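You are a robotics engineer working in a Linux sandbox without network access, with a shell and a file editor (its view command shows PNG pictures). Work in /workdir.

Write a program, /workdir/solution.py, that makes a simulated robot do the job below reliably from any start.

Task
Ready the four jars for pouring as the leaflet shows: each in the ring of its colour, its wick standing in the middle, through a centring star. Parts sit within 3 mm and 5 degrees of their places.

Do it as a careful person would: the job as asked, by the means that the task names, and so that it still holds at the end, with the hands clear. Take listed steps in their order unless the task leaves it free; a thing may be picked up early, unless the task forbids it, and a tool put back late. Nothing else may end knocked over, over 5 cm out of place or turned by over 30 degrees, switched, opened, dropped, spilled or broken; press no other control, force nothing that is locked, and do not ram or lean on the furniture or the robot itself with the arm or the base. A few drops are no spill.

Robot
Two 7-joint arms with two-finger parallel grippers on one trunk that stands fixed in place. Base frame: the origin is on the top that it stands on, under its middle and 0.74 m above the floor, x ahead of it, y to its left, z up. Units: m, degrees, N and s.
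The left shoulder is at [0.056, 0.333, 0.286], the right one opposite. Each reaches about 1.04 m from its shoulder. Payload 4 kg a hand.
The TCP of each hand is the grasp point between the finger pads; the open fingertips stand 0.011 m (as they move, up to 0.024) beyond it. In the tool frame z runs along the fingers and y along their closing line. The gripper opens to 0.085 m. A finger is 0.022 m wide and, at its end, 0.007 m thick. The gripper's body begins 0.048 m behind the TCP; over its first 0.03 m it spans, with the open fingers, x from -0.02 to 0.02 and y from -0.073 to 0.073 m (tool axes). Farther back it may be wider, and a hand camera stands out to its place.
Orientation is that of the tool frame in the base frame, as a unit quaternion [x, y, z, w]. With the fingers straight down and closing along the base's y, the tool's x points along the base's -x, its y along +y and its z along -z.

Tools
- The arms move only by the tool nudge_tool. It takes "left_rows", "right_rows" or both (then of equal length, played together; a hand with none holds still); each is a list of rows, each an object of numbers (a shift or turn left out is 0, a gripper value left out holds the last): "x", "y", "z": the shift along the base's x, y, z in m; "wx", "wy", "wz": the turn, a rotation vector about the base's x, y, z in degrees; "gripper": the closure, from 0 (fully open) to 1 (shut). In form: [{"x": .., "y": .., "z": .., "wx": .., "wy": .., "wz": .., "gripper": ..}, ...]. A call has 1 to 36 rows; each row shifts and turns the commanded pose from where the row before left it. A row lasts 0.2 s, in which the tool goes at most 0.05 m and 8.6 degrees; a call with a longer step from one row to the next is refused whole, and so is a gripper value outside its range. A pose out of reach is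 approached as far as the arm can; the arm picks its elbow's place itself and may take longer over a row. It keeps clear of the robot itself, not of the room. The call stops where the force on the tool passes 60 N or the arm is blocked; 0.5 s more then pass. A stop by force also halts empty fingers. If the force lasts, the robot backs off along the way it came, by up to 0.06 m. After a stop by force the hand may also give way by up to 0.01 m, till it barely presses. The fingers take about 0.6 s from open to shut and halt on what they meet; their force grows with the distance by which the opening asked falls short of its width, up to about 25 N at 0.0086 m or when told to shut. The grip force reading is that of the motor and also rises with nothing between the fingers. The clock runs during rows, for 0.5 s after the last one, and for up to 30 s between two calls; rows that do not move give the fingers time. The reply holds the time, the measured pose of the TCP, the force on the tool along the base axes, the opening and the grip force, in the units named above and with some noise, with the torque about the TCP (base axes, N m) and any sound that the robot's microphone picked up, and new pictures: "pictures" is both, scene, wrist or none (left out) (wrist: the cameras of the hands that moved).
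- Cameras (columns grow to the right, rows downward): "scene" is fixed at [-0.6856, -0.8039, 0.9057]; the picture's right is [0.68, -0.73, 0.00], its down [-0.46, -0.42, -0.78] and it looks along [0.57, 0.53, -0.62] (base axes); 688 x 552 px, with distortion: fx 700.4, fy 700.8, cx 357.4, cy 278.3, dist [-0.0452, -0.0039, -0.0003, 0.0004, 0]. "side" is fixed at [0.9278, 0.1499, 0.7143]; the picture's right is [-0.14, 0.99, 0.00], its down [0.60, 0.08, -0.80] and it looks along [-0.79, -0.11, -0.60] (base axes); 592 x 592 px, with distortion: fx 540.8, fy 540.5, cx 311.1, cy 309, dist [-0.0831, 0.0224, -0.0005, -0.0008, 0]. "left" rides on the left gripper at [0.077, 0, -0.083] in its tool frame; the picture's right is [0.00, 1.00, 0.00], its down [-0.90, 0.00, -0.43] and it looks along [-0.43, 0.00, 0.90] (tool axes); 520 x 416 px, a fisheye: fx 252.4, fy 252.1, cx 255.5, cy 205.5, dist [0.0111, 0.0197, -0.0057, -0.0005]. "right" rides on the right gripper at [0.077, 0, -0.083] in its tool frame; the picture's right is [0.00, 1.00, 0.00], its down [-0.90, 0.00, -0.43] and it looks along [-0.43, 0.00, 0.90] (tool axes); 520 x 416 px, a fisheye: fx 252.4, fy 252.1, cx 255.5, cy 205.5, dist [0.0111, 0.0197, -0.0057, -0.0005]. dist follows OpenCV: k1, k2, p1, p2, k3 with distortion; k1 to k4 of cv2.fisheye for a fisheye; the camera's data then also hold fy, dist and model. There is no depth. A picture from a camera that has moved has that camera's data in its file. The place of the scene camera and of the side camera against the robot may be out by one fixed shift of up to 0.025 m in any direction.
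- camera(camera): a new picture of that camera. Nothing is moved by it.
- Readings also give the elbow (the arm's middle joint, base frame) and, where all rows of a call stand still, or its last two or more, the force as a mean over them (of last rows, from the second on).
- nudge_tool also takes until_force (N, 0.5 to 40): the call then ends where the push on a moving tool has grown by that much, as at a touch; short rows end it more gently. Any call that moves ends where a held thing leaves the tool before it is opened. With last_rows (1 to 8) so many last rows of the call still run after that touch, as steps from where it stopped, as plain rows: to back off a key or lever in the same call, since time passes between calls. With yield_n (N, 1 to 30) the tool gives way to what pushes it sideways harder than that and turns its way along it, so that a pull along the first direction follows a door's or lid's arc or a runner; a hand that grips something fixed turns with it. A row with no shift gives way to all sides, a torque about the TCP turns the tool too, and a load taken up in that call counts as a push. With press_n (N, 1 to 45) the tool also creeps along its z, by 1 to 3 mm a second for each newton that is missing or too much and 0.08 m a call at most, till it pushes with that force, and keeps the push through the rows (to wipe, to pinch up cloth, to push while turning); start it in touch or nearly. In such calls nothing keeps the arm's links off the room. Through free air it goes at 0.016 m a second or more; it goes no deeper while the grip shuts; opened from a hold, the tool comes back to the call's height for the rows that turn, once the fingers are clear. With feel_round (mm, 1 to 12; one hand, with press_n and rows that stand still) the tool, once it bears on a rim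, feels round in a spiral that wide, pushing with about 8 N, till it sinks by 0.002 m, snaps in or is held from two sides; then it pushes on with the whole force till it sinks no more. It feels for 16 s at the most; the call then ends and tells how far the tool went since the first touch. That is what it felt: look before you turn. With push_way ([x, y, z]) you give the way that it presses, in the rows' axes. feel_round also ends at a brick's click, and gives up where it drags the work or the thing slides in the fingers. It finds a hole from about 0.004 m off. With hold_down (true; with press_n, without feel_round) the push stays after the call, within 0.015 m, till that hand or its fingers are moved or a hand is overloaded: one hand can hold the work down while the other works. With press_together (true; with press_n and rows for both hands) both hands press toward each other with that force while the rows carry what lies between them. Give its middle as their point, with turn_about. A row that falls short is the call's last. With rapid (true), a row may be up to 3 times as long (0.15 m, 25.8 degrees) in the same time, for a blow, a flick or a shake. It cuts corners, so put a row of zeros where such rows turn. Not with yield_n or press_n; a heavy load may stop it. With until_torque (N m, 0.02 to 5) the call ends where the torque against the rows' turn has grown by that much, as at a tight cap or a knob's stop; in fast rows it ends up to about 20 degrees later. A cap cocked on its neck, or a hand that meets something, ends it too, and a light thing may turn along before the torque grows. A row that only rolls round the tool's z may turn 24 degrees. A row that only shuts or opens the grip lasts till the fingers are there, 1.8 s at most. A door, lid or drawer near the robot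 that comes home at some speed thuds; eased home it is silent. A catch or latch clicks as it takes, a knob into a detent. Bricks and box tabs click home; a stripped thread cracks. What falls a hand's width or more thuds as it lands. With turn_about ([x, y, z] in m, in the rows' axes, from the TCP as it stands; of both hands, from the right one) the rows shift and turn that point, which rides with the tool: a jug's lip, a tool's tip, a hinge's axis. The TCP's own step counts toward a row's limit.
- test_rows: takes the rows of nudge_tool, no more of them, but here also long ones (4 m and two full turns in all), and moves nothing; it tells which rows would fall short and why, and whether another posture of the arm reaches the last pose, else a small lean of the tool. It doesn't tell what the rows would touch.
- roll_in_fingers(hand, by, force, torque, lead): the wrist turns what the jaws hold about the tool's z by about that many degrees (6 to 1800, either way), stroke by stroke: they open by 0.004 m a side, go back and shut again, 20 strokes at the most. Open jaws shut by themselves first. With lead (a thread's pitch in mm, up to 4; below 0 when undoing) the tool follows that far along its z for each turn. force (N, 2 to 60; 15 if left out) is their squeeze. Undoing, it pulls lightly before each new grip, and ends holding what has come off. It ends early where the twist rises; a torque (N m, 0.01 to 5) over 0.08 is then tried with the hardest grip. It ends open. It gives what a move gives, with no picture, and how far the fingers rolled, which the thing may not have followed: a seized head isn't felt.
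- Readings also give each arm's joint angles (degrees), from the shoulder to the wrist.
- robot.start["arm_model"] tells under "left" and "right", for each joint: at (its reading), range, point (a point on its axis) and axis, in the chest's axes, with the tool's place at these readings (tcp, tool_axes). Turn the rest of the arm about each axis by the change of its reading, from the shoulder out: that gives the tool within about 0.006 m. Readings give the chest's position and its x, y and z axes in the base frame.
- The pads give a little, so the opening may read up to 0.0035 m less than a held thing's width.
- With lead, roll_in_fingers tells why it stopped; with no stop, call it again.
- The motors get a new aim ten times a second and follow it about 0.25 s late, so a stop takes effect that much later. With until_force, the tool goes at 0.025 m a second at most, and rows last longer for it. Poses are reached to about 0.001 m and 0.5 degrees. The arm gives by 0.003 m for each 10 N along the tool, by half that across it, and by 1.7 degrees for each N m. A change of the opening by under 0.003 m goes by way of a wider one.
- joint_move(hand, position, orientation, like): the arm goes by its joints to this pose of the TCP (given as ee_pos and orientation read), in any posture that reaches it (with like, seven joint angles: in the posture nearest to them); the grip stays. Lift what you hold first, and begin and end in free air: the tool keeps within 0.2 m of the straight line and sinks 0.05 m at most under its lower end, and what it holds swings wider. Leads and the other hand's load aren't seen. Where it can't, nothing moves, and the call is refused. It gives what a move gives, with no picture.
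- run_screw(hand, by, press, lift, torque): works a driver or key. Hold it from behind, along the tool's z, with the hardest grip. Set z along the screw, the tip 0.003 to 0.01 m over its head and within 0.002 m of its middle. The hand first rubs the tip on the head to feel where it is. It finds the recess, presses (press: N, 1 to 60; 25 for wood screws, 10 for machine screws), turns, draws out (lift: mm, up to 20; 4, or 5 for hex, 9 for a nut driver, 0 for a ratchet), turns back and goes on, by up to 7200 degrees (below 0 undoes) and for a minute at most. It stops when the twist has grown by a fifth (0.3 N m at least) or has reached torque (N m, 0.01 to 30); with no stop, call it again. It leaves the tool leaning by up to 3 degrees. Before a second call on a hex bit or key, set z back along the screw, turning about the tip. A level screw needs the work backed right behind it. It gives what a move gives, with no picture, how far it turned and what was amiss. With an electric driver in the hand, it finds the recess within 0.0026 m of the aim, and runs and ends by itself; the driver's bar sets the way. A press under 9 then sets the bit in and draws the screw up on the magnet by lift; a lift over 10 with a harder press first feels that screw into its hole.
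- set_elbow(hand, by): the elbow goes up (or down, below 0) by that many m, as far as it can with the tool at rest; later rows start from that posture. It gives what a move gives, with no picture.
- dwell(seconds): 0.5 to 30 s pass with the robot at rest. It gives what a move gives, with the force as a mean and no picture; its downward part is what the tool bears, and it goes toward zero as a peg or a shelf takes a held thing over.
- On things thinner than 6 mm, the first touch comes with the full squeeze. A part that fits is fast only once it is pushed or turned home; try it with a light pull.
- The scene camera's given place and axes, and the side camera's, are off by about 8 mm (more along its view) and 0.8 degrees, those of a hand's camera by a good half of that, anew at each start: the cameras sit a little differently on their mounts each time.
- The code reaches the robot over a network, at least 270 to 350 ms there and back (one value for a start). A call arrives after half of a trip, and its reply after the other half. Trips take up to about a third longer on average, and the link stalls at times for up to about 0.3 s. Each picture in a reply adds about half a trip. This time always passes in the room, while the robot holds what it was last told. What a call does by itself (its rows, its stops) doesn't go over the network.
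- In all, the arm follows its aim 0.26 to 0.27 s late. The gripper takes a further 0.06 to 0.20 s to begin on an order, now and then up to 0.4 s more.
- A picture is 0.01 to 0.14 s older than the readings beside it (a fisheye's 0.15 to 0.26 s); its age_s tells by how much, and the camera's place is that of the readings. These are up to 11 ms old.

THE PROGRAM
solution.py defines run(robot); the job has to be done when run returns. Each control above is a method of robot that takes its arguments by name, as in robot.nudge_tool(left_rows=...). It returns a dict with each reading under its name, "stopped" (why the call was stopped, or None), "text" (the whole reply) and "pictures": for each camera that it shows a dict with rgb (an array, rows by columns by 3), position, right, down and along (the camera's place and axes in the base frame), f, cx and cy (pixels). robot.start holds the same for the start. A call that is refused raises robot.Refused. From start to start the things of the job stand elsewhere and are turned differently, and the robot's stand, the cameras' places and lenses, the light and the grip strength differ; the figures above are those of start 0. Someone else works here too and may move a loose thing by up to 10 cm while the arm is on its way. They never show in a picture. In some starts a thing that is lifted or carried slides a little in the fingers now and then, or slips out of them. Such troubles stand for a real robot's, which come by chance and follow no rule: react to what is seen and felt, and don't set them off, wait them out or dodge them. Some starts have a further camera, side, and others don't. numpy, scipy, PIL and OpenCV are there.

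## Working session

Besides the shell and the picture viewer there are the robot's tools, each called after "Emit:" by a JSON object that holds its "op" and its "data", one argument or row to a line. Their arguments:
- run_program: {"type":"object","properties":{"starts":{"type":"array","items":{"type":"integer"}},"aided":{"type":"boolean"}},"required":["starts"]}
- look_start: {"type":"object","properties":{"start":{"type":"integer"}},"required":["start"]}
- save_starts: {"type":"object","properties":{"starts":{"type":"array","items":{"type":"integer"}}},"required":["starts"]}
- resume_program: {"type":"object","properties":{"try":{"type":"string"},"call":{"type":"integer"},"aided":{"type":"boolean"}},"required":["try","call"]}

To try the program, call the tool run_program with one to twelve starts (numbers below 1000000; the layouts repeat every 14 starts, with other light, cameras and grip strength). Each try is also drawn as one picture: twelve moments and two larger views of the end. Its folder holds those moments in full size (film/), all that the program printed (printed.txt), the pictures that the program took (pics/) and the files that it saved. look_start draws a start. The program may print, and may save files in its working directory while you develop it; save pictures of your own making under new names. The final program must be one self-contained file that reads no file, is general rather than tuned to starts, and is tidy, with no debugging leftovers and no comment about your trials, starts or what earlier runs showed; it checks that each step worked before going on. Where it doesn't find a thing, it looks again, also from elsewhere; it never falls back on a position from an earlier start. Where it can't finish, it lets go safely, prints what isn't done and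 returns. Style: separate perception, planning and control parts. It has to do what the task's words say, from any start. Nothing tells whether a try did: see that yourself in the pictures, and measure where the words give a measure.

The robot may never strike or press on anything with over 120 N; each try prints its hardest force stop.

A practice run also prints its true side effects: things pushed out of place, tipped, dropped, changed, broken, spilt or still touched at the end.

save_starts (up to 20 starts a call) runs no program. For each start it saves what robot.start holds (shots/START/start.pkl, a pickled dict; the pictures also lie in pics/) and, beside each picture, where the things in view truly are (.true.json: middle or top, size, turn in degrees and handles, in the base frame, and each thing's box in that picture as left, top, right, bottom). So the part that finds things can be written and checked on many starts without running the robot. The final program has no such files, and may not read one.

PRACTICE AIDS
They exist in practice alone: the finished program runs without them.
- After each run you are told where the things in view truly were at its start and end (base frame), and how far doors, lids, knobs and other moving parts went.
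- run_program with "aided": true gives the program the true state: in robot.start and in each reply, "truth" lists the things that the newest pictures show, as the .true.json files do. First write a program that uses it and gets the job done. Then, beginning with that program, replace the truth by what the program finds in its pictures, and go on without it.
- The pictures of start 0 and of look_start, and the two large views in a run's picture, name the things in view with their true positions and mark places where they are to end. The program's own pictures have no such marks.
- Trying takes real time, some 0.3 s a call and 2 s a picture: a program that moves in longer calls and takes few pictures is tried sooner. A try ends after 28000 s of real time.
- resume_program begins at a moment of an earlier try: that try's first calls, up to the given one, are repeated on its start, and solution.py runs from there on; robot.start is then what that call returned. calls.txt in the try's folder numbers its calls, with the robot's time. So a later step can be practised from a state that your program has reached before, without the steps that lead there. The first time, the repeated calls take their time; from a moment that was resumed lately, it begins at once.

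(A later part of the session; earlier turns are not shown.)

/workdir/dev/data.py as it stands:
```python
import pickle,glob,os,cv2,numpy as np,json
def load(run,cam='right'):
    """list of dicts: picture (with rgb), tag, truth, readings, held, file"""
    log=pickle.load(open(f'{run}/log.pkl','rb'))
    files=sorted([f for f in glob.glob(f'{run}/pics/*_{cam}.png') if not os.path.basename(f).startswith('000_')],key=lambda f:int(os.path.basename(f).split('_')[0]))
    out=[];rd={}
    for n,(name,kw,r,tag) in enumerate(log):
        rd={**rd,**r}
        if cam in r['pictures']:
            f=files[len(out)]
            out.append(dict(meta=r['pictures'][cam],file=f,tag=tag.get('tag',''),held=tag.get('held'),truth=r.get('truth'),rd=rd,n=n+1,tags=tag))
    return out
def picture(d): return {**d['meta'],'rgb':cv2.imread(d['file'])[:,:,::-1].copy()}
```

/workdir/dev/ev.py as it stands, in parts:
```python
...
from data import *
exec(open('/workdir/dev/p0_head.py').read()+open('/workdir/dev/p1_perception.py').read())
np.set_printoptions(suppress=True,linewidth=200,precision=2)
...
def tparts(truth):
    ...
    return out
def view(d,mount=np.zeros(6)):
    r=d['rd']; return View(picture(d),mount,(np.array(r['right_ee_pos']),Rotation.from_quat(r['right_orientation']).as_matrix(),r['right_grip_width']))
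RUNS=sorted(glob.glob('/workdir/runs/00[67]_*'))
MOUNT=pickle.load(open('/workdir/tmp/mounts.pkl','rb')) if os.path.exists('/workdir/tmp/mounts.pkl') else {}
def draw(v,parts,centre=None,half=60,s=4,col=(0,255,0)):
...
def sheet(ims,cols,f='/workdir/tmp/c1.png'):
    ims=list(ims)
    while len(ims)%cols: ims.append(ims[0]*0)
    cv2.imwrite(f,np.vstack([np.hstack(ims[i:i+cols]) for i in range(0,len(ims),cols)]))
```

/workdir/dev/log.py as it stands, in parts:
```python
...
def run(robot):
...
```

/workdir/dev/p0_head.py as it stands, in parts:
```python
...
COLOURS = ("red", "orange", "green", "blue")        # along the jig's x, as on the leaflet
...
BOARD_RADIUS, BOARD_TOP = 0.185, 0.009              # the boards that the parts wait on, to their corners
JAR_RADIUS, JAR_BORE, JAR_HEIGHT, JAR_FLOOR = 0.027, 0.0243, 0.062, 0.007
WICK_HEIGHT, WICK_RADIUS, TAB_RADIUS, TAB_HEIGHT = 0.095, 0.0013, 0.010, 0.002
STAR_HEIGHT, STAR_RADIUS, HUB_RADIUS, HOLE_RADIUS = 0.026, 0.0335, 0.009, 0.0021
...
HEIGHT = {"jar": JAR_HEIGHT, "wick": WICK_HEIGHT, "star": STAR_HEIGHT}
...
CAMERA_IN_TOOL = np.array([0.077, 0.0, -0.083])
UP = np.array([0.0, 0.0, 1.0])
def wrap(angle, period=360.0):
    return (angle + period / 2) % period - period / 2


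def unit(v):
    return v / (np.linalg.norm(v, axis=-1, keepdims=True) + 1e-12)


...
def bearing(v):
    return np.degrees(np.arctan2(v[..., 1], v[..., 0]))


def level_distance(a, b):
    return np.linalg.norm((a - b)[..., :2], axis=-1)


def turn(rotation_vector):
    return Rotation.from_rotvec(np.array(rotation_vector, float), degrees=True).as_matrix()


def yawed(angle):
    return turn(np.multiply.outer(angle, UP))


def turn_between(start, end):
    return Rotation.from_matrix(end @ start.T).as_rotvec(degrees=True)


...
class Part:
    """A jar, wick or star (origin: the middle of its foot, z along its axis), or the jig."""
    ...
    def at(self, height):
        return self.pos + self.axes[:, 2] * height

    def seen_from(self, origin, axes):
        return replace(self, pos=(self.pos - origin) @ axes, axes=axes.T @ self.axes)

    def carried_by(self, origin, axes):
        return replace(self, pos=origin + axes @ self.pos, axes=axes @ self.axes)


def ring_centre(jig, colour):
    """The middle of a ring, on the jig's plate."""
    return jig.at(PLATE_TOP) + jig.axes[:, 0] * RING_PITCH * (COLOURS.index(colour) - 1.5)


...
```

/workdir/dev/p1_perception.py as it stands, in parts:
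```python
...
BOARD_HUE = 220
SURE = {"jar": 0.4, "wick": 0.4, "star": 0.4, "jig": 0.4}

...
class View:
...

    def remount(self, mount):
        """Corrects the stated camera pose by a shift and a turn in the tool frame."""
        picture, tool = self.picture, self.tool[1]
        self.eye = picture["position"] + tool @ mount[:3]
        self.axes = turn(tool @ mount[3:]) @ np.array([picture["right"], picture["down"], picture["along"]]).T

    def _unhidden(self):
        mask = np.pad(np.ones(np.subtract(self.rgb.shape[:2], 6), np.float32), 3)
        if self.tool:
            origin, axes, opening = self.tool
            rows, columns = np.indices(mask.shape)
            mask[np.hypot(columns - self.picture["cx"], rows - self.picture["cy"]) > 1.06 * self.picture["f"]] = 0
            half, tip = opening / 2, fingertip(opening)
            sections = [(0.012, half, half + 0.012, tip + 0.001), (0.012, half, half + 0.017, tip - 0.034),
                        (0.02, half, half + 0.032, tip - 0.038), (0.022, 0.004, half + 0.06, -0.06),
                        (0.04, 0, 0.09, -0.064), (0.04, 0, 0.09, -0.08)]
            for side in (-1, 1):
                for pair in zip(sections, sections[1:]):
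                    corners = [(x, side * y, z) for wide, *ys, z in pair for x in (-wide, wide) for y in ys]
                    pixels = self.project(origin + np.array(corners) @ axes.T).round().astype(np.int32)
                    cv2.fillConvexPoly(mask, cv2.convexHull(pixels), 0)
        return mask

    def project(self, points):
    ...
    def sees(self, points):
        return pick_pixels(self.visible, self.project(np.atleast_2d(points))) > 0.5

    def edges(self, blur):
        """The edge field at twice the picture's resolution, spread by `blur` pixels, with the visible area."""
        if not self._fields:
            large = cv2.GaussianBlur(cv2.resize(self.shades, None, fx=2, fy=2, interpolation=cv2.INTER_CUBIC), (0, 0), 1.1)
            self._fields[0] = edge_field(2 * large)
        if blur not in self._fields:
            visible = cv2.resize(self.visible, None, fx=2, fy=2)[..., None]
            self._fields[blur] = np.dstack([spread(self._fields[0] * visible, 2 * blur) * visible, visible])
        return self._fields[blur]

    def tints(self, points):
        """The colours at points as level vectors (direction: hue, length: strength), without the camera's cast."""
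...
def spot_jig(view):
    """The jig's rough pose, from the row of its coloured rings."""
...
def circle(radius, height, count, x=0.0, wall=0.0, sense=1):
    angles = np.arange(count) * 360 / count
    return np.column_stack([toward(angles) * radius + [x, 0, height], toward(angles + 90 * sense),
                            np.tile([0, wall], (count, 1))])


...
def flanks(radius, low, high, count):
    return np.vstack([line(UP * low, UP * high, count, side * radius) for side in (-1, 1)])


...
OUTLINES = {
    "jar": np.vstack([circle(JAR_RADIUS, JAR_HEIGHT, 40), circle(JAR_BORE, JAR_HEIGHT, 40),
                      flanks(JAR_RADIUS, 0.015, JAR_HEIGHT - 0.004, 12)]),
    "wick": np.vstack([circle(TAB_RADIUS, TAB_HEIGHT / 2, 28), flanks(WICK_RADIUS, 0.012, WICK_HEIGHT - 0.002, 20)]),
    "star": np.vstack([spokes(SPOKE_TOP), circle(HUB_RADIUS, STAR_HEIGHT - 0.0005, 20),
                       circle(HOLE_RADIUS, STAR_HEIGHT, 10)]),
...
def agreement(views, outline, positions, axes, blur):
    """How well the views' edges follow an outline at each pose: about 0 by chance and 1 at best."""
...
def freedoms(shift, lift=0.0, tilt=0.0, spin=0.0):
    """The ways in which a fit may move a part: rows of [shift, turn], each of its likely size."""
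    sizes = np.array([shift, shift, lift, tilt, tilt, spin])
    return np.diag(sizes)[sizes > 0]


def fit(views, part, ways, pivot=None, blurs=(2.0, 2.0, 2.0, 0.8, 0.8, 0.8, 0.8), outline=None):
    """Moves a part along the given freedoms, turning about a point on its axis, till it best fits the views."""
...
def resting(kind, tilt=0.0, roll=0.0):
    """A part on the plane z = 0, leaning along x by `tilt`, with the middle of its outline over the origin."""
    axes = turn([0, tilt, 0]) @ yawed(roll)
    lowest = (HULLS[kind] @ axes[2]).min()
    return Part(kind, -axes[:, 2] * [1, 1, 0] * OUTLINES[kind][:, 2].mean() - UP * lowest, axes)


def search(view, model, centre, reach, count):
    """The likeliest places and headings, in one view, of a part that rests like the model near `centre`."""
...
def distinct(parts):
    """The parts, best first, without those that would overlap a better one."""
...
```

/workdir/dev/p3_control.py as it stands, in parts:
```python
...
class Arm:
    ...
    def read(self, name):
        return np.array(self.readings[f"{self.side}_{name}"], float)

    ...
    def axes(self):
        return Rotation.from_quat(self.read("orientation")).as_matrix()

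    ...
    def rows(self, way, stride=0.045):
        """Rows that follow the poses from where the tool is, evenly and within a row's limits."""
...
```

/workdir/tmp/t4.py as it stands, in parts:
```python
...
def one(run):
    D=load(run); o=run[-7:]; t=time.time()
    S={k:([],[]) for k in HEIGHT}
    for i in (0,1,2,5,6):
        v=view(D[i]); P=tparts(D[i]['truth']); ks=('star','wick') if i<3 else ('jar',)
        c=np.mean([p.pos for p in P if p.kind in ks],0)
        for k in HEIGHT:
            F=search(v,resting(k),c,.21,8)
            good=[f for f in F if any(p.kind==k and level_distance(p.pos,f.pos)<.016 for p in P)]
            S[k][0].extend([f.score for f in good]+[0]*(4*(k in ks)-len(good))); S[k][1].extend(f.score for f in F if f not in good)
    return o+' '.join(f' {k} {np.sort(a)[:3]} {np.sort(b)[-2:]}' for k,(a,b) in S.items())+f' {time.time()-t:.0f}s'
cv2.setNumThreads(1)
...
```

```bash
cd /workdir && cat >> dev/p1_perception.py <<'E'
def calibrate(views, marks):
    """The hand camera's mount that brings the sightings of standing marks in all views together."""
    mount = np.zeros(6)
    sizes = np.array([0.004, 0.004, 0.006, 0.5, 0.5, 0.5] + [0.01] * 2 * len(marks))
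    heights = [OUTLINES[mark.kind][:, 2].mean() for mark in marks]
    for doubt in (0.004, 0.001):
        sightings = []
        for view in views:
            seen = {i: fit([view], mark, freedoms(doubt, spin=2 * (mark.kind == "star")))
                    for i, mark in enumerate(marks) if view.shows(mark)}
            sure = [i for i in seen if seen[i].score > SURE]
            sightings.append((view, sure, view.project(np.reshape([seen[i].at(heights[i]) for i in sure], (-1, 3)))))
        points = np.array([mark.at(height) for mark, height in zip(marks, heights)])

        def misses(x):
            for view in views:
                view.remount(x[:6])
            moved = points + x[6:].reshape(-1, 2) @ np.eye(2, 3)
            return np.vstack([view.project(moved[sure]) - pixels for view, sure, pixels in sightings]).ravel()

        x = np.concatenate([mount, np.zeros(2 * len(marks))])
        for noise in (8, 3, 1, 0.5, 0.5, 0.5):
            miss = misses(x)
            slopes = np.array([misses(x + step) - miss for step in np.diag(sizes)])
            weighted = slopes * 2 / (noise ** 2 + miss ** 2)
            x -= sizes * np.linalg.solve(weighted @ slopes.T + np.eye(len(x)), weighted @ miss + x / sizes)
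        mount, agreeing = x[:6], (np.abs(misses(x)) < 1).sum() // 2
        marks = [replace(mark, pos=mark.pos + [*shift, 0]) for mark, shift in zip(marks, x[6:].reshape(-1, 2))]
    return mount, agreeing - len(marks)


E
python - <<'E'
s=open('/workdir/dev/p1_perception.py').read()
s=s.replace('SURE = {"jar": 0.4, "wick": 0.4, "star": 0.4, "jig": 0.4}','SURE = 0.45')
s=s.replace('''    def edges(self, blur):''','''    def shows(self, part):
        points = part.pos + OUTLINES[part.kind][:, :3] @ part.axes.T
        return np.linalg.norm(part.pos - self.eye) < 0.48 and self.sees(points).mean() > 0.9

    def edges(self, blur):''')
open('/workdir/dev/p1_perception.py','w').write(s)
E
cat > tmp/t5.py <<'E'
exec(open('/workdir/dev/ev.py').read())
from multiprocessing import Pool
def one(run):
    D=load(run); o=run[-7:]; t=time.time()
    V=[view(d) for d in D[:7]]; P=tparts(D[0]['truth'])+tparts(D[5]['truth']); jig=[p for p in P if p.kind=='jig'][0]
    marks=[]
    for i,k in ((0,'star'),(5,'jar')):
        marks+=search(V[i],resting(k),np.mean([p.pos for p in P if p.kind==k],0),.17,6)[:4]
    j=fit([V[3]],spot_jig(V[3]),freedoms(.003,spin=2))
    marks+=[Part('ring',ring_centre(j,c)*[1,1,0]) for c in COLOURS]
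    m,n=calibrate(V,marks); t=time.time()-t
    j=fit(V[3:5],j,freedoms(.003,spin=1))
    E={k:[] for k in HEIGHT}
    for d in D:
        if d['tag'].startswith('hover'):
            k=d['tag'][6:]; p=min([p for p in tparts(d['truth']) if p.kind==k],key=lambda p:level_distance(p.pos,d['rd']['right_ee_pos']))
            e=[]
            for mm in (m,MOUNT[run]):
                v=view(d,mm); q=fit([v],p,freedoms(.002,spin=2*(k=='star'))); h=unit(np.cross(UP,v.tool[1][:,1]))
                e+=[(q.pos-p.pos)@h*1e3,(q.pos-p.pos)@v.tool[1][:,1]*1e3]
            E[k].append(e+[wrap(q.yaw-p.yaw,120)])
    A=np.vstack(list(E.values()))
    return m,f'{o} n{n} {(m-MOUNT[run])*[1e3,1e3,1e3,1,1,1]} jig {(j.pos-jig.pos)[:2]*1e3} {wrap(j.yaw-jig.yaw):.1f} {j.score:.2f} hover mean {A.mean(0)[:4]} sd {A.std(0)} {t:.0f}s'
cv2.setNumThreads(1); np.set_printoptions(precision=1)
with Pool(2) as p: R=p.map(one,RUNS)
print('\n'.join(r[1] for r in R)); pickle.dump({k:r[0] for k,r in zip(RUNS,R)},open('/workdir/tmp/selfmounts.pkl','wb'))
E
export OMP_NUM_THREADS=1 OPENBLAS_NUM_THREADS=1; python tmp/t5.py
```

```text
_start0 n21 [-0.8 -0.9  0.2 -0.   0.2 -0.3] jig [-0.9  0.6] -0.2 0.96 hover mean [-0.1 -0.5 -0.1 -0.1] sd [0.7 0.9 0.8 0.9 0.3] 2s
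_start7 n25 [ 0.2  1.1  1.8  0.1 -0.   0.3] jig [1.3 0.4] 0.2 0.94 hover mean [0.9 1.1 0.  0.6] sd [0.7 0.9 0.6 0.9 0.2] 2s
start15 n24 [-1.3 -0.5  1.5  0.   0.1 -0.2] jig [-0.5 -1.1] 0.0 0.86 hover mean [-0.3 -0.3  0.1  0. ] sd [1.2 0.6 1.3 0.6 0.4] 2s
start16 n21 [-1.3  0.7  1.1  0.1  0.1  0.1] jig [ 0.3 -1.6] 0.5 0.95 hover mean [-0.2  0.3  0.3 -0.1] sd [1.1 0.8 1.2 0.8 0.1] 2s
start17 n28 [-0.6  1.1  1.   0.1  0.1  0.2] jig [ 0.6 -0.5] -0.1 0.92 hover mean [-0.4  0.8 -0.3  0.1] sd [0.6 1.  0.6 1.  0.1] 2s
start18 n25 [-0.5 -0.9  0.4 -0.   0.2 -0.2] jig [-1.6  0.1] 0.2 0.93 hover mean [ 0.3 -0.4  0.   0.3] sd [0.6 1.1 0.6 1.  0.2] 2s
start19 n17 [-0.  -2.3  0.6 -0.4 -0.1  0.1] jig [-1.5  0.9] -0.1 0.83 hover mean [ 0.3 -1.1  0.1  0.1] sd [0.5 0.6 0.5 0.6 0.3] 2s
start22 n20 [-1.3  1.7  0.7  0.3  0.1  0. ] jig [-1.2 -0.6] 0.4 0.89 hover mean [-0.8  0.8 -0.3 -0.1] sd [0.5 0.7 0.5 0.7 0.1] 2s
start23 n19 [ 1.7  0.   1.5 -0.  -0.3  0.1] jig [0.4 1.4] -0.4 0.95 hover mean [ 1.  -0.2 -0.3 -0.1] sd [0.4 0.8 0.5 0.8 0.1] 2s
start24 n22 [ 1.   1.   1.   0.1 -0.1  0.2] jig [0.7 1.1] 0.3 0.96 hover mean [ 0.9  0.4  0.  -0. ] sd [0.4 1.1 0.5 1.1 0.1] 2s
start25 n24 [ 0.6  0.6  0.5  0.  -0.1  0.2] jig [ 1.5 -0.4] 0.4 0.92 hover mean [ 0.3  0.5 -0.3  0.2] sd [1.  0.5 1.1 0.5 0.2] 2s
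start26 n20 [-0.3  2.   2.   0.3 -0.1 -0.2] jig [-0.1 -1.7] 0.1 0.96 hover mean [-0.2  1.1 -0.6 -0.5] sd [0.7 0.7 0.6 0.6 0.1] 2s
start27 n23 [-0.8  0.2  1.2  0.1  0.  -0.1] jig [-1.6 -0.6] 0.1 0.95 hover mean [ 0.1 -0.3  0.3 -0.3] sd [1.3 0.5 1.3 0.5 0.2] 2s
_start6 n25 [-1.1 -1.1  0.8 -0.1  0.1 -0.1] jig [-0.9 -1.1] -0.5 0.93 hover mean [-0.8 -0.6 -0.1  0.1] sd [1.1 0.7 1.1 0.7 0.3] 2s
```

```bash
cd /workdir && cat > tmp/t6.py <<'E'
exec(open('/workdir/dev/ev.py').read())
np.set_printoptions(precision=1)
for run in (RUNS[2],):
    D=load(run); print(D[7]['meta'].keys(), {k:D[7]['rd'].get(k) for k in ('clock','taken')})
    for i,d in enumerate(D):
        if d['tag'][:4] in('hove','held') or d['tag'] in('over wick','entry wick','seated wick','done wick'):
            v=view(d,MOUNT[run]); E=[]
            for p in tparts(d['truth']):
                if p.kind in('star','jar') and p.pos[2]<.015 and v.shows(p) and np.linalg.norm(p.pos-v.eye)<.3:
                    q=fit([v],p,freedoms(.002,spin=2*(p.kind=='star')))
                    if q.score>.5: E.append((q.pos-p.pos)[:2]*1e3)
            if E: print(i,d['tag'],len(E),'err',np.mean(E,0),'sd',np.std(E,0),'moved',(d['meta']['position']-v.tool[0]-v.tool[1]@CAMERA_IN_TOOL)*1e3,d['meta']['age_s'])
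E
python tmp/t6.py
```

```text
dict_keys(['position', 'right', 'down', 'along', 'f', 'cx', 'cy', 'fy', 'dist', 'model', 'age_s']) {'clock': 42.1, 'taken': ''}
7 hover jar 2 err [-1.9 -0.6] sd [0.2 0.1] moved [-1.  -0.9  0.1] 0.162
13 hover jar 1 err [-1.1 -1. ] sd [0. 0.] moved [-0.9 -0.7 -0.2] 0.171
19 hover jar 2 err [-1.7  0.1] sd [0.2 0.3] moved [-0.9 -0.8 -0.3] 0.166
25 hover jar 1 err [-2.2 -1.1] sd [0. 0.] moved [-0.9 -0.5 -0.3] 0.188
32 hover wick 2 err [-0.1 -0.9] sd [0.1 0.1] moved [-1.5 -0.4 -0.3] 0.177
33 held wick 2 err [ 0.5 -1.3] sd [0.1 0. ] moved [-1.  -0.7 -0.6] 0.18
34 over wick 3 err [-1.   0.1] sd [0.5 0.2] moved [-0.7 -0.8 -0.6] 0.18
35 entry wick 1 err [-0.5  0.1] sd [0. 0.] moved [-1.1 -1.  -0.4] 0.175
36 seated wick 1 err [-0.5  0.2] sd [0. 0.] moved [-1.3 -0.7 -0.4] 0.183
37 done wick 3 err [-0.8  0.2] sd [0.4 0.1] moved [-1.3 -0.8 -0.7] 0.169
38 hover wick 3 err [-0.8 -0.5] sd [0.6 0.7] moved [-1.1 -0.5 -0.3] 0.168
39 held wick 3 err [-0.6 -0.7] sd [0.8 0.9] moved [-0.9 -0.8 -0.6] 0.178
40 over wick 4 err [-0.6 -0.1] sd [0.4 0.2] moved [-0.7 -0.5 -0.4] 0.176
41 entry wick 1 err [ 0.2 -0.4] sd [0. 0.] moved [-0.8 -0.6 -0.5] 0.163
42 seated wick 1 err [-0.  -0.2] sd [0. 0.] moved [-0.9 -0.7 -0.3] 0.171
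43 done wick 4 err [-0.6 -0.4] sd [0.5 0.2] moved [-0.9 -0.7 -0.5] 0.18
44 hover wick 3 err [-0.6 -0.8] sd [0.3 0.4] moved [-1.2 -0.7 -0.7] 0.178
45 held wick 3 err [ 0.2 -0.9] sd [0.3 0.5] moved [-0.9 -0.8 -0.8] 0.164
46 over wick 3 err [-0.4 -0.2] sd [0.4 0.1] moved [-0.3 -0.1 -0. ] 0.163
47 entry wick 1 err [-0.  -0.6] sd [0. 0.] moved [-0.8 -0.7 -0.6] 0.173
48 seated wick 1 err [ 0.3 -0.6] sd [0. 0.] moved [-0.7 -0.6 -0.4] 0.183
49 done wick 3 err [-0.8 -0.2] sd [0.5 0.1] moved [-1.1 -0.3 -0.3] 0.179
50 hover wick 3 err [ 0.7 -0.5] sd [0.4 0.3] moved [-2.  -0.4  0. ] 0.182
51 held wick 3 err [ 0.7 -0.5] sd [0.5 0.4] moved [-1.  -0.4 -0.4] 0.18
52 over wick 1 err [-0.3 -1.1] sd [0. 0.] moved [-0.6 -0.6 -0.3] 0.188
55 done wick 2 err [ 0.1 -1.3] sd [0.3 0. ] moved [-0.7 -0.9 -0.6] 0.163
57 hover star 3 err [ 0.1 -0.4] sd [0.4 0.5] moved [-1.3 -0.1  1. ] 0.162
58 held star 2 err [ 0.9 -0.8] sd [0.3 0.2] moved [-1.3 -0.1  0. ] 0.17
63 hover star 3 err [-0.3 -0.6] sd [0.5 0.6] moved [-0.6 -1.8 -0.2] 0.185
64 held star 2 err [ 0.6 -0.4] sd [0.1 0.2] moved [-0.8 -0.5 -1. ] 0.175
69 hover star 1 err [-0.1 -0. ] sd [0. 0.] moved [-0.9 -0.7  0.5] 0.187
70 held star 1 err [-0.2  0.3] sd [0. 0.] moved [-1.5 -0.3 -0.8] 0.175
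```

```bash
cd /workdir && cat > tmp/t7.py <<'E'
exec(open('/workdir/dev/ev.py').read())
np.set_printoptions(precision=2)
a=np.arctan2(.43,.9); C=np.array([[0,1,0],[-np.cos(a),0,-np.sin(a)],[-np.sin(a),0,np.cos(a)]]).T
for run in RUNS:
    D=load(run); A=[];b=[];c=[]
    for d in D:
        R=Rotation.from_quat(d['rd']['right_orientation']).as_matrix(); m=d['meta']
        A.append(np.hstack([np.eye(3),R])); b.append((m['position']-d['rd']['right_ee_pos']-R@CAMERA_IN_TOOL)*1e3)
        c.append(turn_between(R@C,np.array([m['right'],m['down'],m['along']]).T))
    A=np.vstack(A); o=run[-7:]
    for y in (np.hstack(b),np.hstack(c)):
        x=np.linalg.lstsq(A,y,rcond=None)[0]; o+=f' base {x[:3]} tool {x[3:]} sd {np.median(abs(A@x-y))*1.5:.2f}'
    print(o)
E
python tmp/t7.py
```

```text
_start0 base [-1.09  0.72 -0.29] tool [-0.15  0.04  0.16] sd 0.27 base [-0.04 -0.03  0.14] tool [0.05 0.04 0.13] sd 0.07
_start7 base [ 0.97 -0.28 -0.42] tool [-0.08 -0.   -0.04] sd 0.29 base [ 0.07 -0.06 -0.12] tool [ 0.    0.06 -0.13] sd 0.06
start15 base [-0.94 -0.48 -0.34] tool [-0.13 -0.04  0.08] sd 0.25 base [-0.12  0.   -0.08] tool [-0.02  0.04 -0.03] sd 0.06
start16 base [ 0.18 -1.26 -0.57] tool [-0.17  0.05  0.01] sd 0.28 base [-0.03  0.01  0.09] tool [0.05 0.06 0.16] sd 0.06
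start17 base [ 0.81 -0.83 -0.54] tool [-0.11  0.04 -0.11] sd 0.24 base [-0.02  0.03 -0.08] tool [0.02 0.03 0.03] sd 0.06
start18 base [-0.99  0.93 -0.46] tool [-0.13  0.11  0.01] sd 0.26 base [-0.04  0.02 -0.  ] tool [0.04 0.03 0.05] sd 0.07
start19 base [-0.93  0.49 -0.53] tool [-0.22  0.04 -0.15] sd 0.31 base [ 0.01  0.01 -0.12] tool [0.02 0.08 0.03] sd 0.06
start22 base [-0.47 -1.29 -0.24] tool [-0.26 -0.12  0.31] sd 0.30 base [ 0.1  0.  -0.1] tool [-0.01  0.07 -0.07] sd 0.07
start23 base [ 0.46  1.01 -0.87] tool [-0.06 -0.02 -0.5 ] sd 0.28 base [-0.01  0.04 -0.11] tool [ 0.02  0.07 -0.1 ] sd 0.06
start24 base [ 0.91  0.68 -0.59] tool [-0.07 -0.02 -0.26] sd 0.26 base [ 0.01 -0.    0.  ] tool [0.01 0.09 0.02] sd 0.07
start25 base [0.9  0.13 0.22] tool [-0.06  0.08  0.58] sd 0.23 base [-0.02 -0.08  0.13] tool [0.03 0.06 0.08] sd 0.07
start26 base [-0.27 -0.83 -0.5 ] tool [-0.04  0.1  -0.12] sd 0.33 base [-0.13 -0.03  0.12] tool [0.02 0.07 0.06] sd 0.06
start27 base [-1.04 -0.62 -0.58] tool [-0.15  0.05 -0.09] sd 0.26 base [0.02 0.07 0.15] tool [0.02 0.04 0.12] sd 0.08
_start6 base [-1.16 -0.9  -0.63] tool [-0.11  0.09 -0.11] sd 0.27 base [-0.    0.    0.05] tool [0.03 0.04 0.07] sd 0.07
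```

```bash
cd /workdir && python - <<'E'
s=open('dev/p1_perception.py').read()
a=s.index('    def remount'); b=s.index('    def _unhidden')
s=s[:a]+'''    def remount(self, mount):
        """Puts the camera on the tool; `mount` is its place and rotation vector in the tool frame."""
        origin, axes, _ = self.tool
        self.eye, self.axes = origin + axes @ mount[:3], axes @ turn(mount[3:])

'''+s[b:]
s=s.replace('''def calibrate(views, marks):''','''def calibrate(views, marks, stated):''').replace("    mount = np.zeros(6)\n","    mount = np.zeros(6)\n").replace("view.remount(x[:6])","view.remount(stated + x[:6])").replace("return mount, agreeing","return stated + mount, agreeing")
open('dev/p1_perception.py','w').write(s)
s=open('dev/ev.py').read()
s=s.replace("def view(d,mount=np.zeros(6)):","""_a=np.arctan2(.43,.9); NOM=np.array([*CAMERA_IN_TOOL,*turn_between(np.eye(3),np.array([[0,1,0],[-np.cos(_a),0,-np.sin(_a)],[-np.sin(_a),0,np.cos(_a)]]).T)])
from multiprocessing import Pool
cv2.setNumThreads(1)
def each(f,runs=None):
    with Pool(2) as p: return p.map(f,runs or RUNS,1)
def view(d,mount=NOM):""").replace('tmp/mounts.pkl','tmp/selfmounts.pkl')
s="import os; os.environ['OPENBLAS_NUM_THREADS']='1'\n"+s
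open('dev/ev.py','w').write(s)
s=open('tmp/t5.py').read()
s=s.replace("calibrate(V,marks)","calibrate(V,marks,NOM)").replace("for mm in (m,MOUNT[run])","for mm in (m,)").replace("m-MOUNT[run]","m-NOM").replace("[:4]} sd","} sd")
open('tmp/t5.py','w').write(s)
E
python tmp/t5.py
```

```text
_start0 n20 [ 2.2 -1.8 -1.2  0.3  0.1 -0.2] jig [-0.3 -0. ] -0.1 0.90 hover mean [ 0.4 -0.1 -0.1] sd [0.5 0.3 0.2] 3s
_start7 n24 [-5.   2.8 -2.3  0.   0.6  0.2] jig [-0.3  0.4] 0.2 0.92 hover mean [ 0.1  0.2 -0.1] sd [0.5 0.9 0.2] 2s
start15 n24 [-2.7 -3.2  2.7 -0.1  0.2  0.4] jig [-0.2 -0.5] 0.2 0.86 hover mean [-0.3  0.1 -0.3] sd [0.5 0.4 0.4] 3s
start16 n21 [-1.   4.  -4.8  0.   0.5  0. ] jig [ 0.3 -0.2] 0.6 0.95 hover mean [ 0.3 -0.   0. ] sd [0.4 0.3 0.2] 2s
start17 n28 [ 4.3  2.5  3.   0.2 -0.  -0.1] jig [ 0.  -0.1] -0.0 0.90 hover mean [0.1 0.5 0. ] sd [0.5 0.3 0.1] 2s
start18 n24 [-4.1  2.9  1.3  0.1 -0.   0.1] jig [-0.4 -0.5] 0.1 0.91 hover mean [ 0.2 -0.1 -0.1] sd [0.3 0.3 0.2] 2s
start19 n16 [ 3.7  1.6 -8.7  0.6 -0.3 -0. ] jig [-0.6  0.4] -0.1 0.83 hover mean [ 0.3 -1.  -0.2] sd [0.3 0.8 0.6] 2s
start22 n19 [-0.9  5.3  3.   0.1 -0.4  0. ] jig [-0.9  0. ] 0.2 0.91 hover mean [0.8 1.1 0.1] sd [0.6 0.7 0.2] 2s
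start23 n18 [-1.2  0.1 -4.7  0.2 -0.1  0. ] jig [0.  0.2] -0.4 0.95 hover mean [-0.1  0.4 -0.1] sd [0.4 0.7 0.1] 2s
start24 n22 [ 3.7 -3.8 -0.1 -0.3  0.2 -0.5] jig [-0.2  0.6] 0.3 0.96 hover mean [ 0.5  0.5 -0. ] sd [0.4 0.7 0.1] 2s
start25 n24 [-0.7  2.4  3.2 -0.2 -0.2 -0.2] jig [0.2 0.2] 0.5 0.92 hover mean [ 0.2  0.7 -0. ] sd [0.4 0.3 0.2] 2s
start26 n20 [-7.8 -0.5  4.7  0.4  0.6  0.2] jig [-0.7 -0.3] 0.3 0.92 hover mean [-0.7  0.8  0.1] sd [0.5 0.5 0.2] 2s
start27 n23 [-2.   2.6 -3.6  0.8 -0.1 -0.3] jig [-0.3 -0.1] 0.2 0.91 hover mean [0.1 0.4 0.1] sd [0.4 0.3 0.3] 2s
_start6 n24 [-1.   1.3  3.8 -0.4  0.   0.6] jig [0.3 0.4] -0.4 0.93 hover mean [-0.5  0.2 -0.1] sd [0.4 0.2 0.2] 2s
```

```bash
cd /workdir && cat >> dev/p1_perception.py <<'E'
def locate(views, guess, eye):
    """Where a part that was seen from `eye` really is: upright on a board or the bench, or else any way round."""
    spin = 3 * (guess.kind == "star" or guess.tilt > 20)
    ray = guess.at(OUTLINES[guess.kind][:, 2].mean()) - eye
    ray /= ray[2]
    loose = fit(views, guess, np.vstack([freedoms(0.001, 0, 5, spin), [*ray * 0.005, 0, 0, 0]]))
    if guess.tilt > 20:
        return loose
    upright = max((fit(views, replace(guess, pos=guess.pos + ray * (z - guess.pos[2])), freedoms(0.001, spin=spin))
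                   for z in (BOARD_TOP, 0.0)), key=lambda part: part.score)
    return loose if loose.score > upright.score + 0.1 else upright


def hue(views, jar):
    """The colour of a jar's rim."""
    rim = jar.pos + circle((JAR_RADIUS + JAR_BORE) / 2, JAR_HEIGHT, 60)[:, :3] @ jar.axes.T
    return np.median(np.vstack([view.tints(rim)[view.sees(rim)] for view in views]), axis=0)


E
python - <<'E'
s=open('/workdir/dev/p1_perception.py').read()
s=s.replace('''flanks(WICK_RADIUS, 0.012, WICK_HEIGHT - 0.002, 20)]),''','''flanks(WICK_RADIUS, 0.012, WICK_HEIGHT - 0.002, 18),
                       circle(WICK_RADIUS, WICK_HEIGHT, 6)]),''')
open('/workdir/dev/p1_perception.py','w').write(s)
E
cat > tmp/t8.py <<'E'
exec(open('/workdir/dev/ev.py').read())
def one(run):
    D=load(run); o=run[-7:]; t=time.time(); H=''
    S={k:([],[]) for k in HEIGHT}
    for I,ks in (((0,1),('star','wick')),((5,6),('jar',))):
        V=[view(D[i],MOUNT[run]) for i in I]; P=tparts(D[I[0]]['truth'])
        c=np.mean([p.pos for p in P if p.kind in ks],0)
        for k in HEIGHT:
            C=[(f,v) for v in V for f in search(v,resting(k),c,.24,7) if f.score>.35]
            keep=distinct([f for f,v in C])
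            F=distinct([locate(V,f,v.eye) for f,v in C if f in keep])
            for f in F:
                good=any(p.kind==k and level_distance(p.pos,f.pos)<.01 for p in P); n={'jar':80,'wick':28,'star':51}[k]
                sub=[agreement(V,ol,f.pos[None],f.axes[None],.8)[0] for ol in (OUTLINES[k][:n],OUTLINES[k][n:])]
                S[k][not good].append([f.score,*sub,min(sub)])
                if good and (f.tilt>0 or abs(f.pos[2]-.009)>1e-4): H+=f' !{k} {f.tilt:.0f} {f.pos[2]*1e3:.0f}'
            if k=='jar' and k in ks:
                for p in [p for p in P if p.kind=='jar']:
                    h=hue(V,min(F,key=lambda f:level_distance(p.pos,f.pos))); H+=f' {bearing(h)%360:.0f}/{np.linalg.norm(h):.2f}'
    return o+' '.join(f' {k}{len(a)} {np.min(a,0)} {np.max(b+[[0]*4],0)}' for k,(a,b) in S.items())+f' {time.time()-t:.0f}s'+H
print('\n'.join(each(one)).replace('0.','.'))
E
python tmp/t8.py
```

```text
_start0 jar4 [.76 .79 .62 .62] [.56 .6  .44 .44]  wick4 [.66 .68 .59 .59] [.33 .09 .6  .09]  star4 [.61 .63 .51 .51] [0 0 0 0] 6s !wick 0 0 !star 0 9 !star 0 9 !jar 0 0 13/.30 91/.07 202/.30 241/.27
_start7 jar4 [.76 .76 .64 .64] [.56 .53 .68 .53]  wick4 [.64 .6  .55 .55] [.4  .5  .58 .15]  star4 [.63 .62 .58 .58] [0 0 0 0] 6s !star 0 9 !star 0 9 7/.22 77/.12 204/.28 244/.21
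start15 jar4 [.79 .81 .66 .66] [.45 .5  .35 .35]  wick4 [.6  .75 .48 .48] [.32 .15 .55 .15]  star4 [.56 .55 .57 .55] [0 0 0 0] 6s !star 0 9 !star 0 9 !star 0 9 1/.19 177/.03 204/.22 243/.25
start16 jar4 [.79 .82 .69 .69] [.48 .53 .29 .29]  wick4 [.61 .7  .51 .51] [.33 .05 .58 .05]  star4 [.61 .64 .54 .54] [0 0 0 0] 5s !star 0 9 !star 0 9 !star 0 9 !star 0 9 7/.26 83/.11 204/.31 243/.28
start17 jar4 [.77 .81 .63 .63] [.43 .53 .26 .26]  wick4 [.66 .75 .59 .59] [.34 .19 .48 .19]  star4 [.62 .65 .55 .55] [0 0 0 0] 6s !star 0 9 !star 0 9 17/.27 68/.15 197/.23 244/.20
start18 jar4 [.79 .83 .63 .63] [.63 .62 .67 .62]  wick4 [.63 .7  .59 .59] [.4  .4  .68 .4 ]  star4 [.66 .69 .61 .61] [0 0 0 0] 6s !star 0 9 !star 0 9 11/.29 93/.07 204/.30 242/.27
start19 jar4 [.7  .69 .61 .61] [.42 .47 .22 .22]  wick4 [.56 .67 .48 .48] [.33 .18 .43 .18]  star4 [.55 .54 .56 .54] [.25 .33 .12 .12] 6s !star 0 9 !star 0 9 5/.17 81/.08 204/.22 239/.18
start22 jar4 [.81 .82 .63 .63] [.54 .51 .63 .51]  wick4 [.56 .59 .54 .54] [.24 .39 .33 .18]  star4 [.6  .63 .5  .5 ] [.31 .41 .14 .14] 5s !star 0 9 !star 0 9 !star 0 9 21/.37 67/.27 196/.24 246/.16
start23 jar4 [.82 .82 .71 .71] [.51 .55 .39 .39]  wick4 [.63 .66 .61 .61] [.42 .09 .63 .09]  star4 [.61 .64 .55 .55] [0 0 0 0] 6s !star 0 9 !star 0 9 !star 0 9 6/.23 83/.12 206/.30 240/.26
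start24 jar4 [.77 .79 .65 .65] [.42 .49 .25 .25]  wick4 [.67 .66 .63 .63] [.5  .23 .71 .23]  star4 [.63 .67 .57 .57] [.25 .36 .06 .06] 6s !star 0 9 !star 0 9 !star 0 9 !star 0 9 8/.29 75/.15 207/.35 245/.24
start25 jar4 [.77 .82 .58 .58] [.47 .56 .32 .32]  wick4 [.63 .75 .55 .55] [.19 .04 .3  .04]  star4 [.61 .63 .54 .54] [0 0 0 0] 5s !star 0 9 !star 0 9 !star 0 9 !jar 6 6 3/.21 75/.11 208/.27 243/.26
start26 jar4 [.81 .82 .72 .72] [.54 .55 .49 .49]  wick4 [.66 .63 .61 .61] [.31 .   .53 .  ]  star4 [.63 .67 .57 .57] [0 0 0 0] 5s !star 0 9 !star 0 9 12/.31 78/.17 199/.33 240/.24
start27 jar4 [.78 .85 .57 .57] [.51 .62 .28 .17]  wick4 [.64 .69 .61 .61] [.35 .09 .53 .09]  star4 [.65 .67 .57 .57] [0 0 0 0] 5s 19/.31 66/.24 193/.21 249/.16
_start6 jar4 [.81 .86 .63 .63] [.6  .64 .68 .58]  wick4 [.64 .72 .58 .58] [.29 .21 .48 .21]  star4 [.68 .72 .58 .58] [0 0 0 0] 5s !star 0 9 16/.36 79/.16 196/.30 241/.26
```

```bash
cd /workdir
cat > tmp/t9.py <<'E'
exec(open('/workdir/dev/ev.py').read())
k=sys.argv[1]
def one(run):
    D=load(run); o=run[-7:]; rows=[]
    for i,d in enumerate(D):
        if d['tag']!='hover '+k or D[i+1]['tag']!='held '+k or D[i+2]['tag']!='over '+k: continue
        near=lambda d:min([p for p in tparts(d['truth']) if p.kind==k],key=lambda p:np.linalg.norm(p.at(HEIGHT[k])-d['rd']['right_ee_pos']))
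        p0=near(d); v=view(D[i+1],MOUNT[run]); p1=near(D[i+1]); sp=k=='star'
        q1=fit([v],replace(p0,pos=np.array([*p0.pos[:2],p1.pos[2]])),freedoms(.001,spin=4*sp))
        h=q1.seen_from(*v.tool[:2])
        v=view(D[i+2],MOUNT[run]); p2=near(D[i+2]); R=v.tool[1]
        ways=np.array([[*R[:,0]*.0015,0,0,0],[*R[:,1]*.0002,0,0,0],[*UP*.004,0,0,0],[0,0,0,*R[:,1]*3]]+[[0,0,0,0,0,1.5]]*sp)
        e=h.carried_by(*v.tool[:2]); s0=agreement([v],OUTLINES[k],e.pos[None],e.axes[None],.8)[0]
        q2=fit([v],e,ways); X=unit(np.cross(UP,R[:,1])); X1=unit(np.cross(UP,view(D[i+1]).tool[1][:,1]))
        rows.append([wrap(p1.yaw-p0.yaw,120),wrap(q1.yaw-p1.yaw,120)*sp,(q1.pos-p1.pos)@X1*1e3,q1.score,s0,q2.score,(e.pos-p2.pos)@X*1e3,(e.pos-p2.pos)[2]*1e3,(q2.pos-p2.pos)@X*1e3,(q2.pos-p2.pos)[2]*1e3,q2.tilt,p2.ttilt,wrap(q2.yaw-p2.yaw,120)*sp])
    return rows
A=np.vstack(each(one)); np.set_printoptions(precision=2)
print('turn yawerr xerr s1 | s0 s2 expx expz fitx fitz tilt ttilt yawerr')
print(np.percentile(A,[0,10,50,90,100],axis=0)); print(A[(abs(A[:,7])>2)|(A[:,5]-A[:,4]>.1)])
E
for k in jar wick star; do python tmp/t9.py $k; done
```

```text
turn yawerr xerr s1 | s0 s2 expx expz fitx fitz tilt ttilt yawerr
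[[-1.    0.   -3.79  0.28 -0.07  0.39 -4.42 -1.71 -9.49 -5.75  0.15  0.    0.  ]
 [ 0.    0.   -2.23  0.36  0.32  0.51 -2.54 -0.75 -7.54 -3.72  0.65  0.    0.  ]
 [ 0.    0.   -0.86  0.48  0.47  0.59 -0.66  0.1  -3.3  -1.3   1.4   0.    0.  ]
 [ 0.    0.    0.71  0.57  0.57  0.66  0.98  1.46 -0.08  0.47  4.7   1.    0.  ]
 [ 1.    0.    2.78  0.68  0.64  0.72  2.74  6.21  2.75  2.04  7.31  1.    0.  ]]
[[ 0.    0.   -1.35  0.42  0.46  0.64 -1.97 -0.8  -5.44 -2.13  1.55  0.   -0.  ]
 [ 0.    0.    0.51  0.43  0.4   0.61  0.43  1.51 -0.25  0.23  0.92  0.    0.  ]
 [ 0.    0.    0.02  0.5   0.52  0.67 -0.78 -0.11 -1.48 -1.21  0.86  1.   -0.  ]
 [ 0.    0.   -1.01  0.49  0.47  0.62 -0.33  0.33 -2.38 -0.62  1.04  1.    0.  ]
 [ 0.    0.   -2.34  0.49  0.34  0.5  -2.06 -0.49 -4.29 -0.35  1.68  0.   -0.  ]
 [ 0.    0.   -3.79  0.28  0.27  0.48 -4.42 -0.4   0.56  2.04  7.31  0.    0.  ]
 [ 0.    0.   -0.29  0.58  0.23  0.57 -1.02  1.81 -6.97 -1.32  2.83  1.    0.  ]
 [ 0.    0.   -1.49  0.31  0.31  0.57 -1.79 -0.05  1.03  1.18  4.72  0.    0.  ]
 [ 0.    0.   -1.79  0.3   0.33  0.54 -1.6  -1.05 -0.97  0.51  0.15  0.    0.  ]
 [ 0.    0.   -0.09  0.51  0.51  0.64 -0.3  -0.09 -4.31 -2.01  2.01  1.    0.  ]
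 [ 0.    0.   -0.86  0.46  0.37  0.55 -0.53  0.09 -0.65  0.67  0.8   0.    0.  ]
 [ 0.    0.   -0.89  0.39  0.42  0.53 -1.49  1.   -4.96  0.47  1.47  0.    0.  ]
 [ 0.    0.    0.51  0.51  0.5   0.68  0.28 -0.28 -0.08 -1.81  0.81  1.    0.  ]
 [ 0.    0.    0.51  0.37  0.33  0.51 -0.03  0.69 -7.02 -4.51  4.15  0.   -0.  ]
 [ 0.    0.    0.56  0.39  0.37  0.59  0.23  1.39 -5.7  -2.34  4.9   1.   -0.  ]
 [ 0.    0.    1.92  0.36  0.41  0.63  2.74  3.99  1.4  -0.17  1.03  1.   -0.  ]
 [ 0.    0.    1.06  0.5   0.57  0.67  1.2   0.31 -2.51 -1.86  1.67  0.    0.  ]
 [ 0.    0.    0.76  0.36  0.35  0.6   0.56  0.6  -1.33 -1.94  0.92  0.    0.  ]
 [-1.    0.    0.45  0.45  0.46  0.61  0.27 -0.5  -1.64 -1.57  0.69  0.    0.  ]
 [ 0.    0.    0.62  0.49  0.49  0.65  1.07  0.5  -5.16 -3.29  2.54  0.    0.  ]
 [ 0.    0.    0.65  0.45  0.47  0.59  0.58 -0.6  -8.15 -5.75  5.83  0.    0.  ]
 [ 0.    0.   -0.52  0.4   0.43  0.54 -0.19 -0.69 -1.56 -1.47  0.31  0.    0.  ]
 [ 0.    0.   -2.04  0.55  0.17  0.69 -1.27  4.6  -3.28 -0.76  0.99  1.   -0.  ]
 [ 0.    0.   -1.06  0.49  0.43  0.66 -0.15  0.3   2.75 -0.02  4.38  0.    0.  ]
 [ 0.    0.   -1.65  0.44  0.3   0.46 -3.18  0.3  -9.4  -3.18  2.2   0.    0.  ]
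 [ 0.    0.   -1.18  0.57 -0.07  0.72 -4.14  6.21 -0.08 -0.26  1.08  1.   -0.  ]
 [ 0.    0.   -1.64  0.37  0.34  0.53 -1.76  0.39 -8.6  -2.64  2.71  1.   -0.  ]
 [ 0.    0.   -1.99  0.43  0.41  0.55 -1.43 -0.21 -1.12  0.43  0.22  0.   -0.  ]
 [ 1.   -0.   -1.9   0.44  0.37  0.55 -2.73  0.63 -4.72  1.12  1.08  0.   -0.  ]]
turn yawerr xerr s1 | s0 s2 expx expz fitx fitz tilt ttilt yawerr
[[ -1.     0.    -1.45   0.53   0.34   0.4   -1.92  -1.69  -7.57 -13.13   0.19   0.     0.  ]
 [ -1.     0.    -0.86   0.58   0.44   0.48  -1.32  -0.8   -5.34  -7.9    0.36   0.     0.  ]
 [  0.     0.    -0.24   0.68   0.58   0.63  -0.48  -0.09  -2.75  -4.22   2.29   0.     0.  ]
 [  1.     0.     0.43   0.73   0.66   0.72   0.44   0.58  -0.8   -0.43   6.82   1.    -0.  ]
 [  5.     0.     1.1    0.75   0.76   0.77   0.69   1.01   1.26   6.55   9.21   1.     0.  ]]
[[ 0.    0.   -0.68  0.63  0.34  0.44 -0.75 -0.61 -4.12 -3.41  9.21  0.    0.  ]
 [ 0.    0.   -0.18  0.58  0.54  0.65 -0.65 -0.63 -1.47 -2.01  0.39  0.    0.  ]]
turn yawerr xerr s1 | s0 s2 expx expz fitx fitz tilt ttilt yawerr
[[-7.   -0.76 -2.72  0.29  0.02  0.3  -3.98 -1.4  -5.67 -6.56  0.13  0.   -2.19]
 [-1.   -0.45 -1.25  0.35  0.34  0.4  -1.4  -0.67 -1.81 -2.01  0.22  0.   -0.74]
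 [ 0.    0.24  0.16  0.44  0.46  0.51 -0.11  0.05 -0.6  -0.75  1.08  0.    0.11]
 [ 0.    1.01  1.2   0.53  0.52  0.56  0.89  0.62  2.77  1.32  3.97  1.    1.15]
 [ 1.    1.52  2.11  0.61  0.55  0.61  2.03  1.73  6.16  2.37  9.14  3.    2.91]]
[[ 0.   -0.11  1.5   0.38  0.35  0.51  0.48  0.21  3.08 -1.12  9.11  0.   -2.19]
 [ 0.    0.14 -0.23  0.38  0.34  0.46 -0.15 -0.27  6.16  2.37  6.83  0.   -0.62]
 [ 0.    0.02  1.04  0.34  0.35  0.52  1.23  1.2  -1.75 -1.82  1.2   1.    0.02]
 [-2.    0.02 -1.68  0.47  0.02  0.43 -1.85 -1.1  -2.17  1.4   3.5   3.    0.36]
 [ 0.   -0.76 -0.56  0.54  0.29  0.52 -0.68 -0.3  -1.65 -1.49  0.13  0.   -0.69]]
```

```bash
cd /workdir && sed -i 's/= 0.027, 0.0243, 0.062, 0.007/= 0.0268, 0.0242, 0.062, 0.007/; s/0.095, 0.0013, 0.010, 0.002/0.095, 0.0013, 0.0098, 0.002/' dev/p0_head.py && cat > tmp/t10.py <<'E'
exec(open('/workdir/dev/ev.py').read())
def one(run):
    D=load(run); rows={k:[] for k in ('jar','wick','star','wick2','star2','nowick','nostar','nojar','tip','notip')}
    for i,d in enumerate(D):
        if not d['tag'].startswith('done'): continue
        k=d['tag'][5:]; v=view(d,MOUNT[run]); P=tparts(d['truth'])
        near=lambda k:min([p for p in P if p.kind==k],key=lambda p:level_distance(p.pos,v.tool[0]))
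        p=near(k); jar=near('jar'); off=np.array([.001,-.001,0])
        j=fit([v],replace(jar,pos=jar.pos+off),freedoms(.0015))
        q=fit([v],replace(p,pos=p.pos+off,axes=yawed(p.yaw+3)),freedoms(.0015,spin=4*(k=='star')))
        rows[k].append([level_distance(q.pos,p.pos)*1e3,level_distance(q.pos-j.pos,p.pos-jar.pos)*1e3,abs(wrap(q.yaw-p.yaw,120)),q.score,level_distance(p.pos,jar.pos)*1e3])
    S=[d for d in D if d['tag']=='survey']
    if len(S)==10:
      for d in S[7:]:
        v=view(d,MOUNT[run]); P=tparts(d['truth']); jig=[p for p in P if p.kind=='jig'][0]
        for jar in [p for p in P if p.kind=='jar' and p.pos[2]>.012]:
            for k,z in(('wick',.007),('star',.054)):
                p=[p for p in P if p.kind==k and level_distance(p.pos,jar.pos)<.01]
                q=fit([v],Part(k,jar.pos+UP*z,jig.axes),freedoms(.0015,spin=4*(k=='star')))
                if p: rows[k+'2'].append([level_distance(q.pos,p[0].pos)*1e3,d is S[9],abs(wrap(q.yaw-p[0].yaw,120))*(k=='star'),q.score,0])
                else: rows['no'+k].append([0,0,0,q.score,0])
    return rows
R=each(one)
for k in R[0]:
    A=np.array(sum([r[k] for r in R],[]))
    if k=='wick2': print('wick under star',np.percentile(A[A[:,1]>0],[0,10,50,90,100],axis=0).T[[0,3]]); A=A[A[:,1]==0]
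    if len(A): print(k,len(A),*np.percentile(A,[0,10,50,90,100],axis=0).T)
E
python tmp/t10.py
```

```text
jar 55 [0.12 0.27 0.67 1.37 1.72] [0.01 0.03 0.06 0.14 0.21] [3. 3. 3. 3. 3.] [0.53 0.64 0.71 0.77 0.81] [0. 0. 0. 0. 0.]
wick 56 [0.14 0.4  0.9  3.59 5.95] [0.07 0.31 0.75 3.61 6.39] [3. 3. 3. 3. 3.] [0.34 0.4  0.55 0.65 0.68] [ 0.    0.    1.21  2.24 77.83]
star 56 [0.12 0.3  0.74 1.45 1.64] [0.1  0.26 0.58 0.91 1.45] [0.   0.05 0.29 0.87 1.36] [0.37 0.46 0.54 0.61 0.64] [ 0.12  0.43  1.17  1.72 79.03]
wick under star [[0.57 1.57 4.53 6.45 7.21]
 [0.01 0.07 0.13 0.27 0.36]]
wick2 48 [0.11 0.46 2.35 5.57 6.53] [0. 0. 0. 0. 0.] [0. 0. 0. 0. 0.] [0.22 0.28 0.47 0.65 0.81] [0. 0. 0. 0. 0.]
star2 48 [0.08 0.26 0.7  1.26 1.41] [1. 1. 1. 1. 1.] [0.03 0.11 0.27 0.65 0.98] [0.22 0.43 0.56 0.64 0.68] [0. 0. 0. 0. 0.]
nowick 48 [0. 0. 0. 0. 0.] [0. 0. 0. 0. 0.] [0. 0. 0. 0. 0.] [-0.12 -0.1   0.01  0.08  0.14] [0. 0. 0. 0. 0.]
nostar 96 [0. 0. 0. 0. 0.] [0. 0. 0. 0. 0.] [0. 0. 0. 0. 0.] [-0.1  -0.06  0.02  0.1   0.14] [0. 0. 0. 0. 0.]
```

```bash
cd /workdir && cat > tmp/s4.py <<'E'
exec(open('/workdir/dev/ev.py').read())
ims=[]
for n,run in enumerate(RUNS[:12]):
    D=load(run)
    d=[d for d in D if d['tag']=='done wick'][n%4]; v=view(d,MOUNT[run])
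    p=min([p for p in tparts(d['truth']) if p.kind=='wick'],key=lambda p:np.linalg.norm(p.pos-v.tool[0]))
    OUTLINES['wick']=np.vstack([circle(.0098,.001,12),circle(.003,.095,4)])
    ims.append(draw(v,[p],p.at(.06),60,3))
sheet(ims,4)
E
python tmp/s4.py
```

```text
(no output)
```

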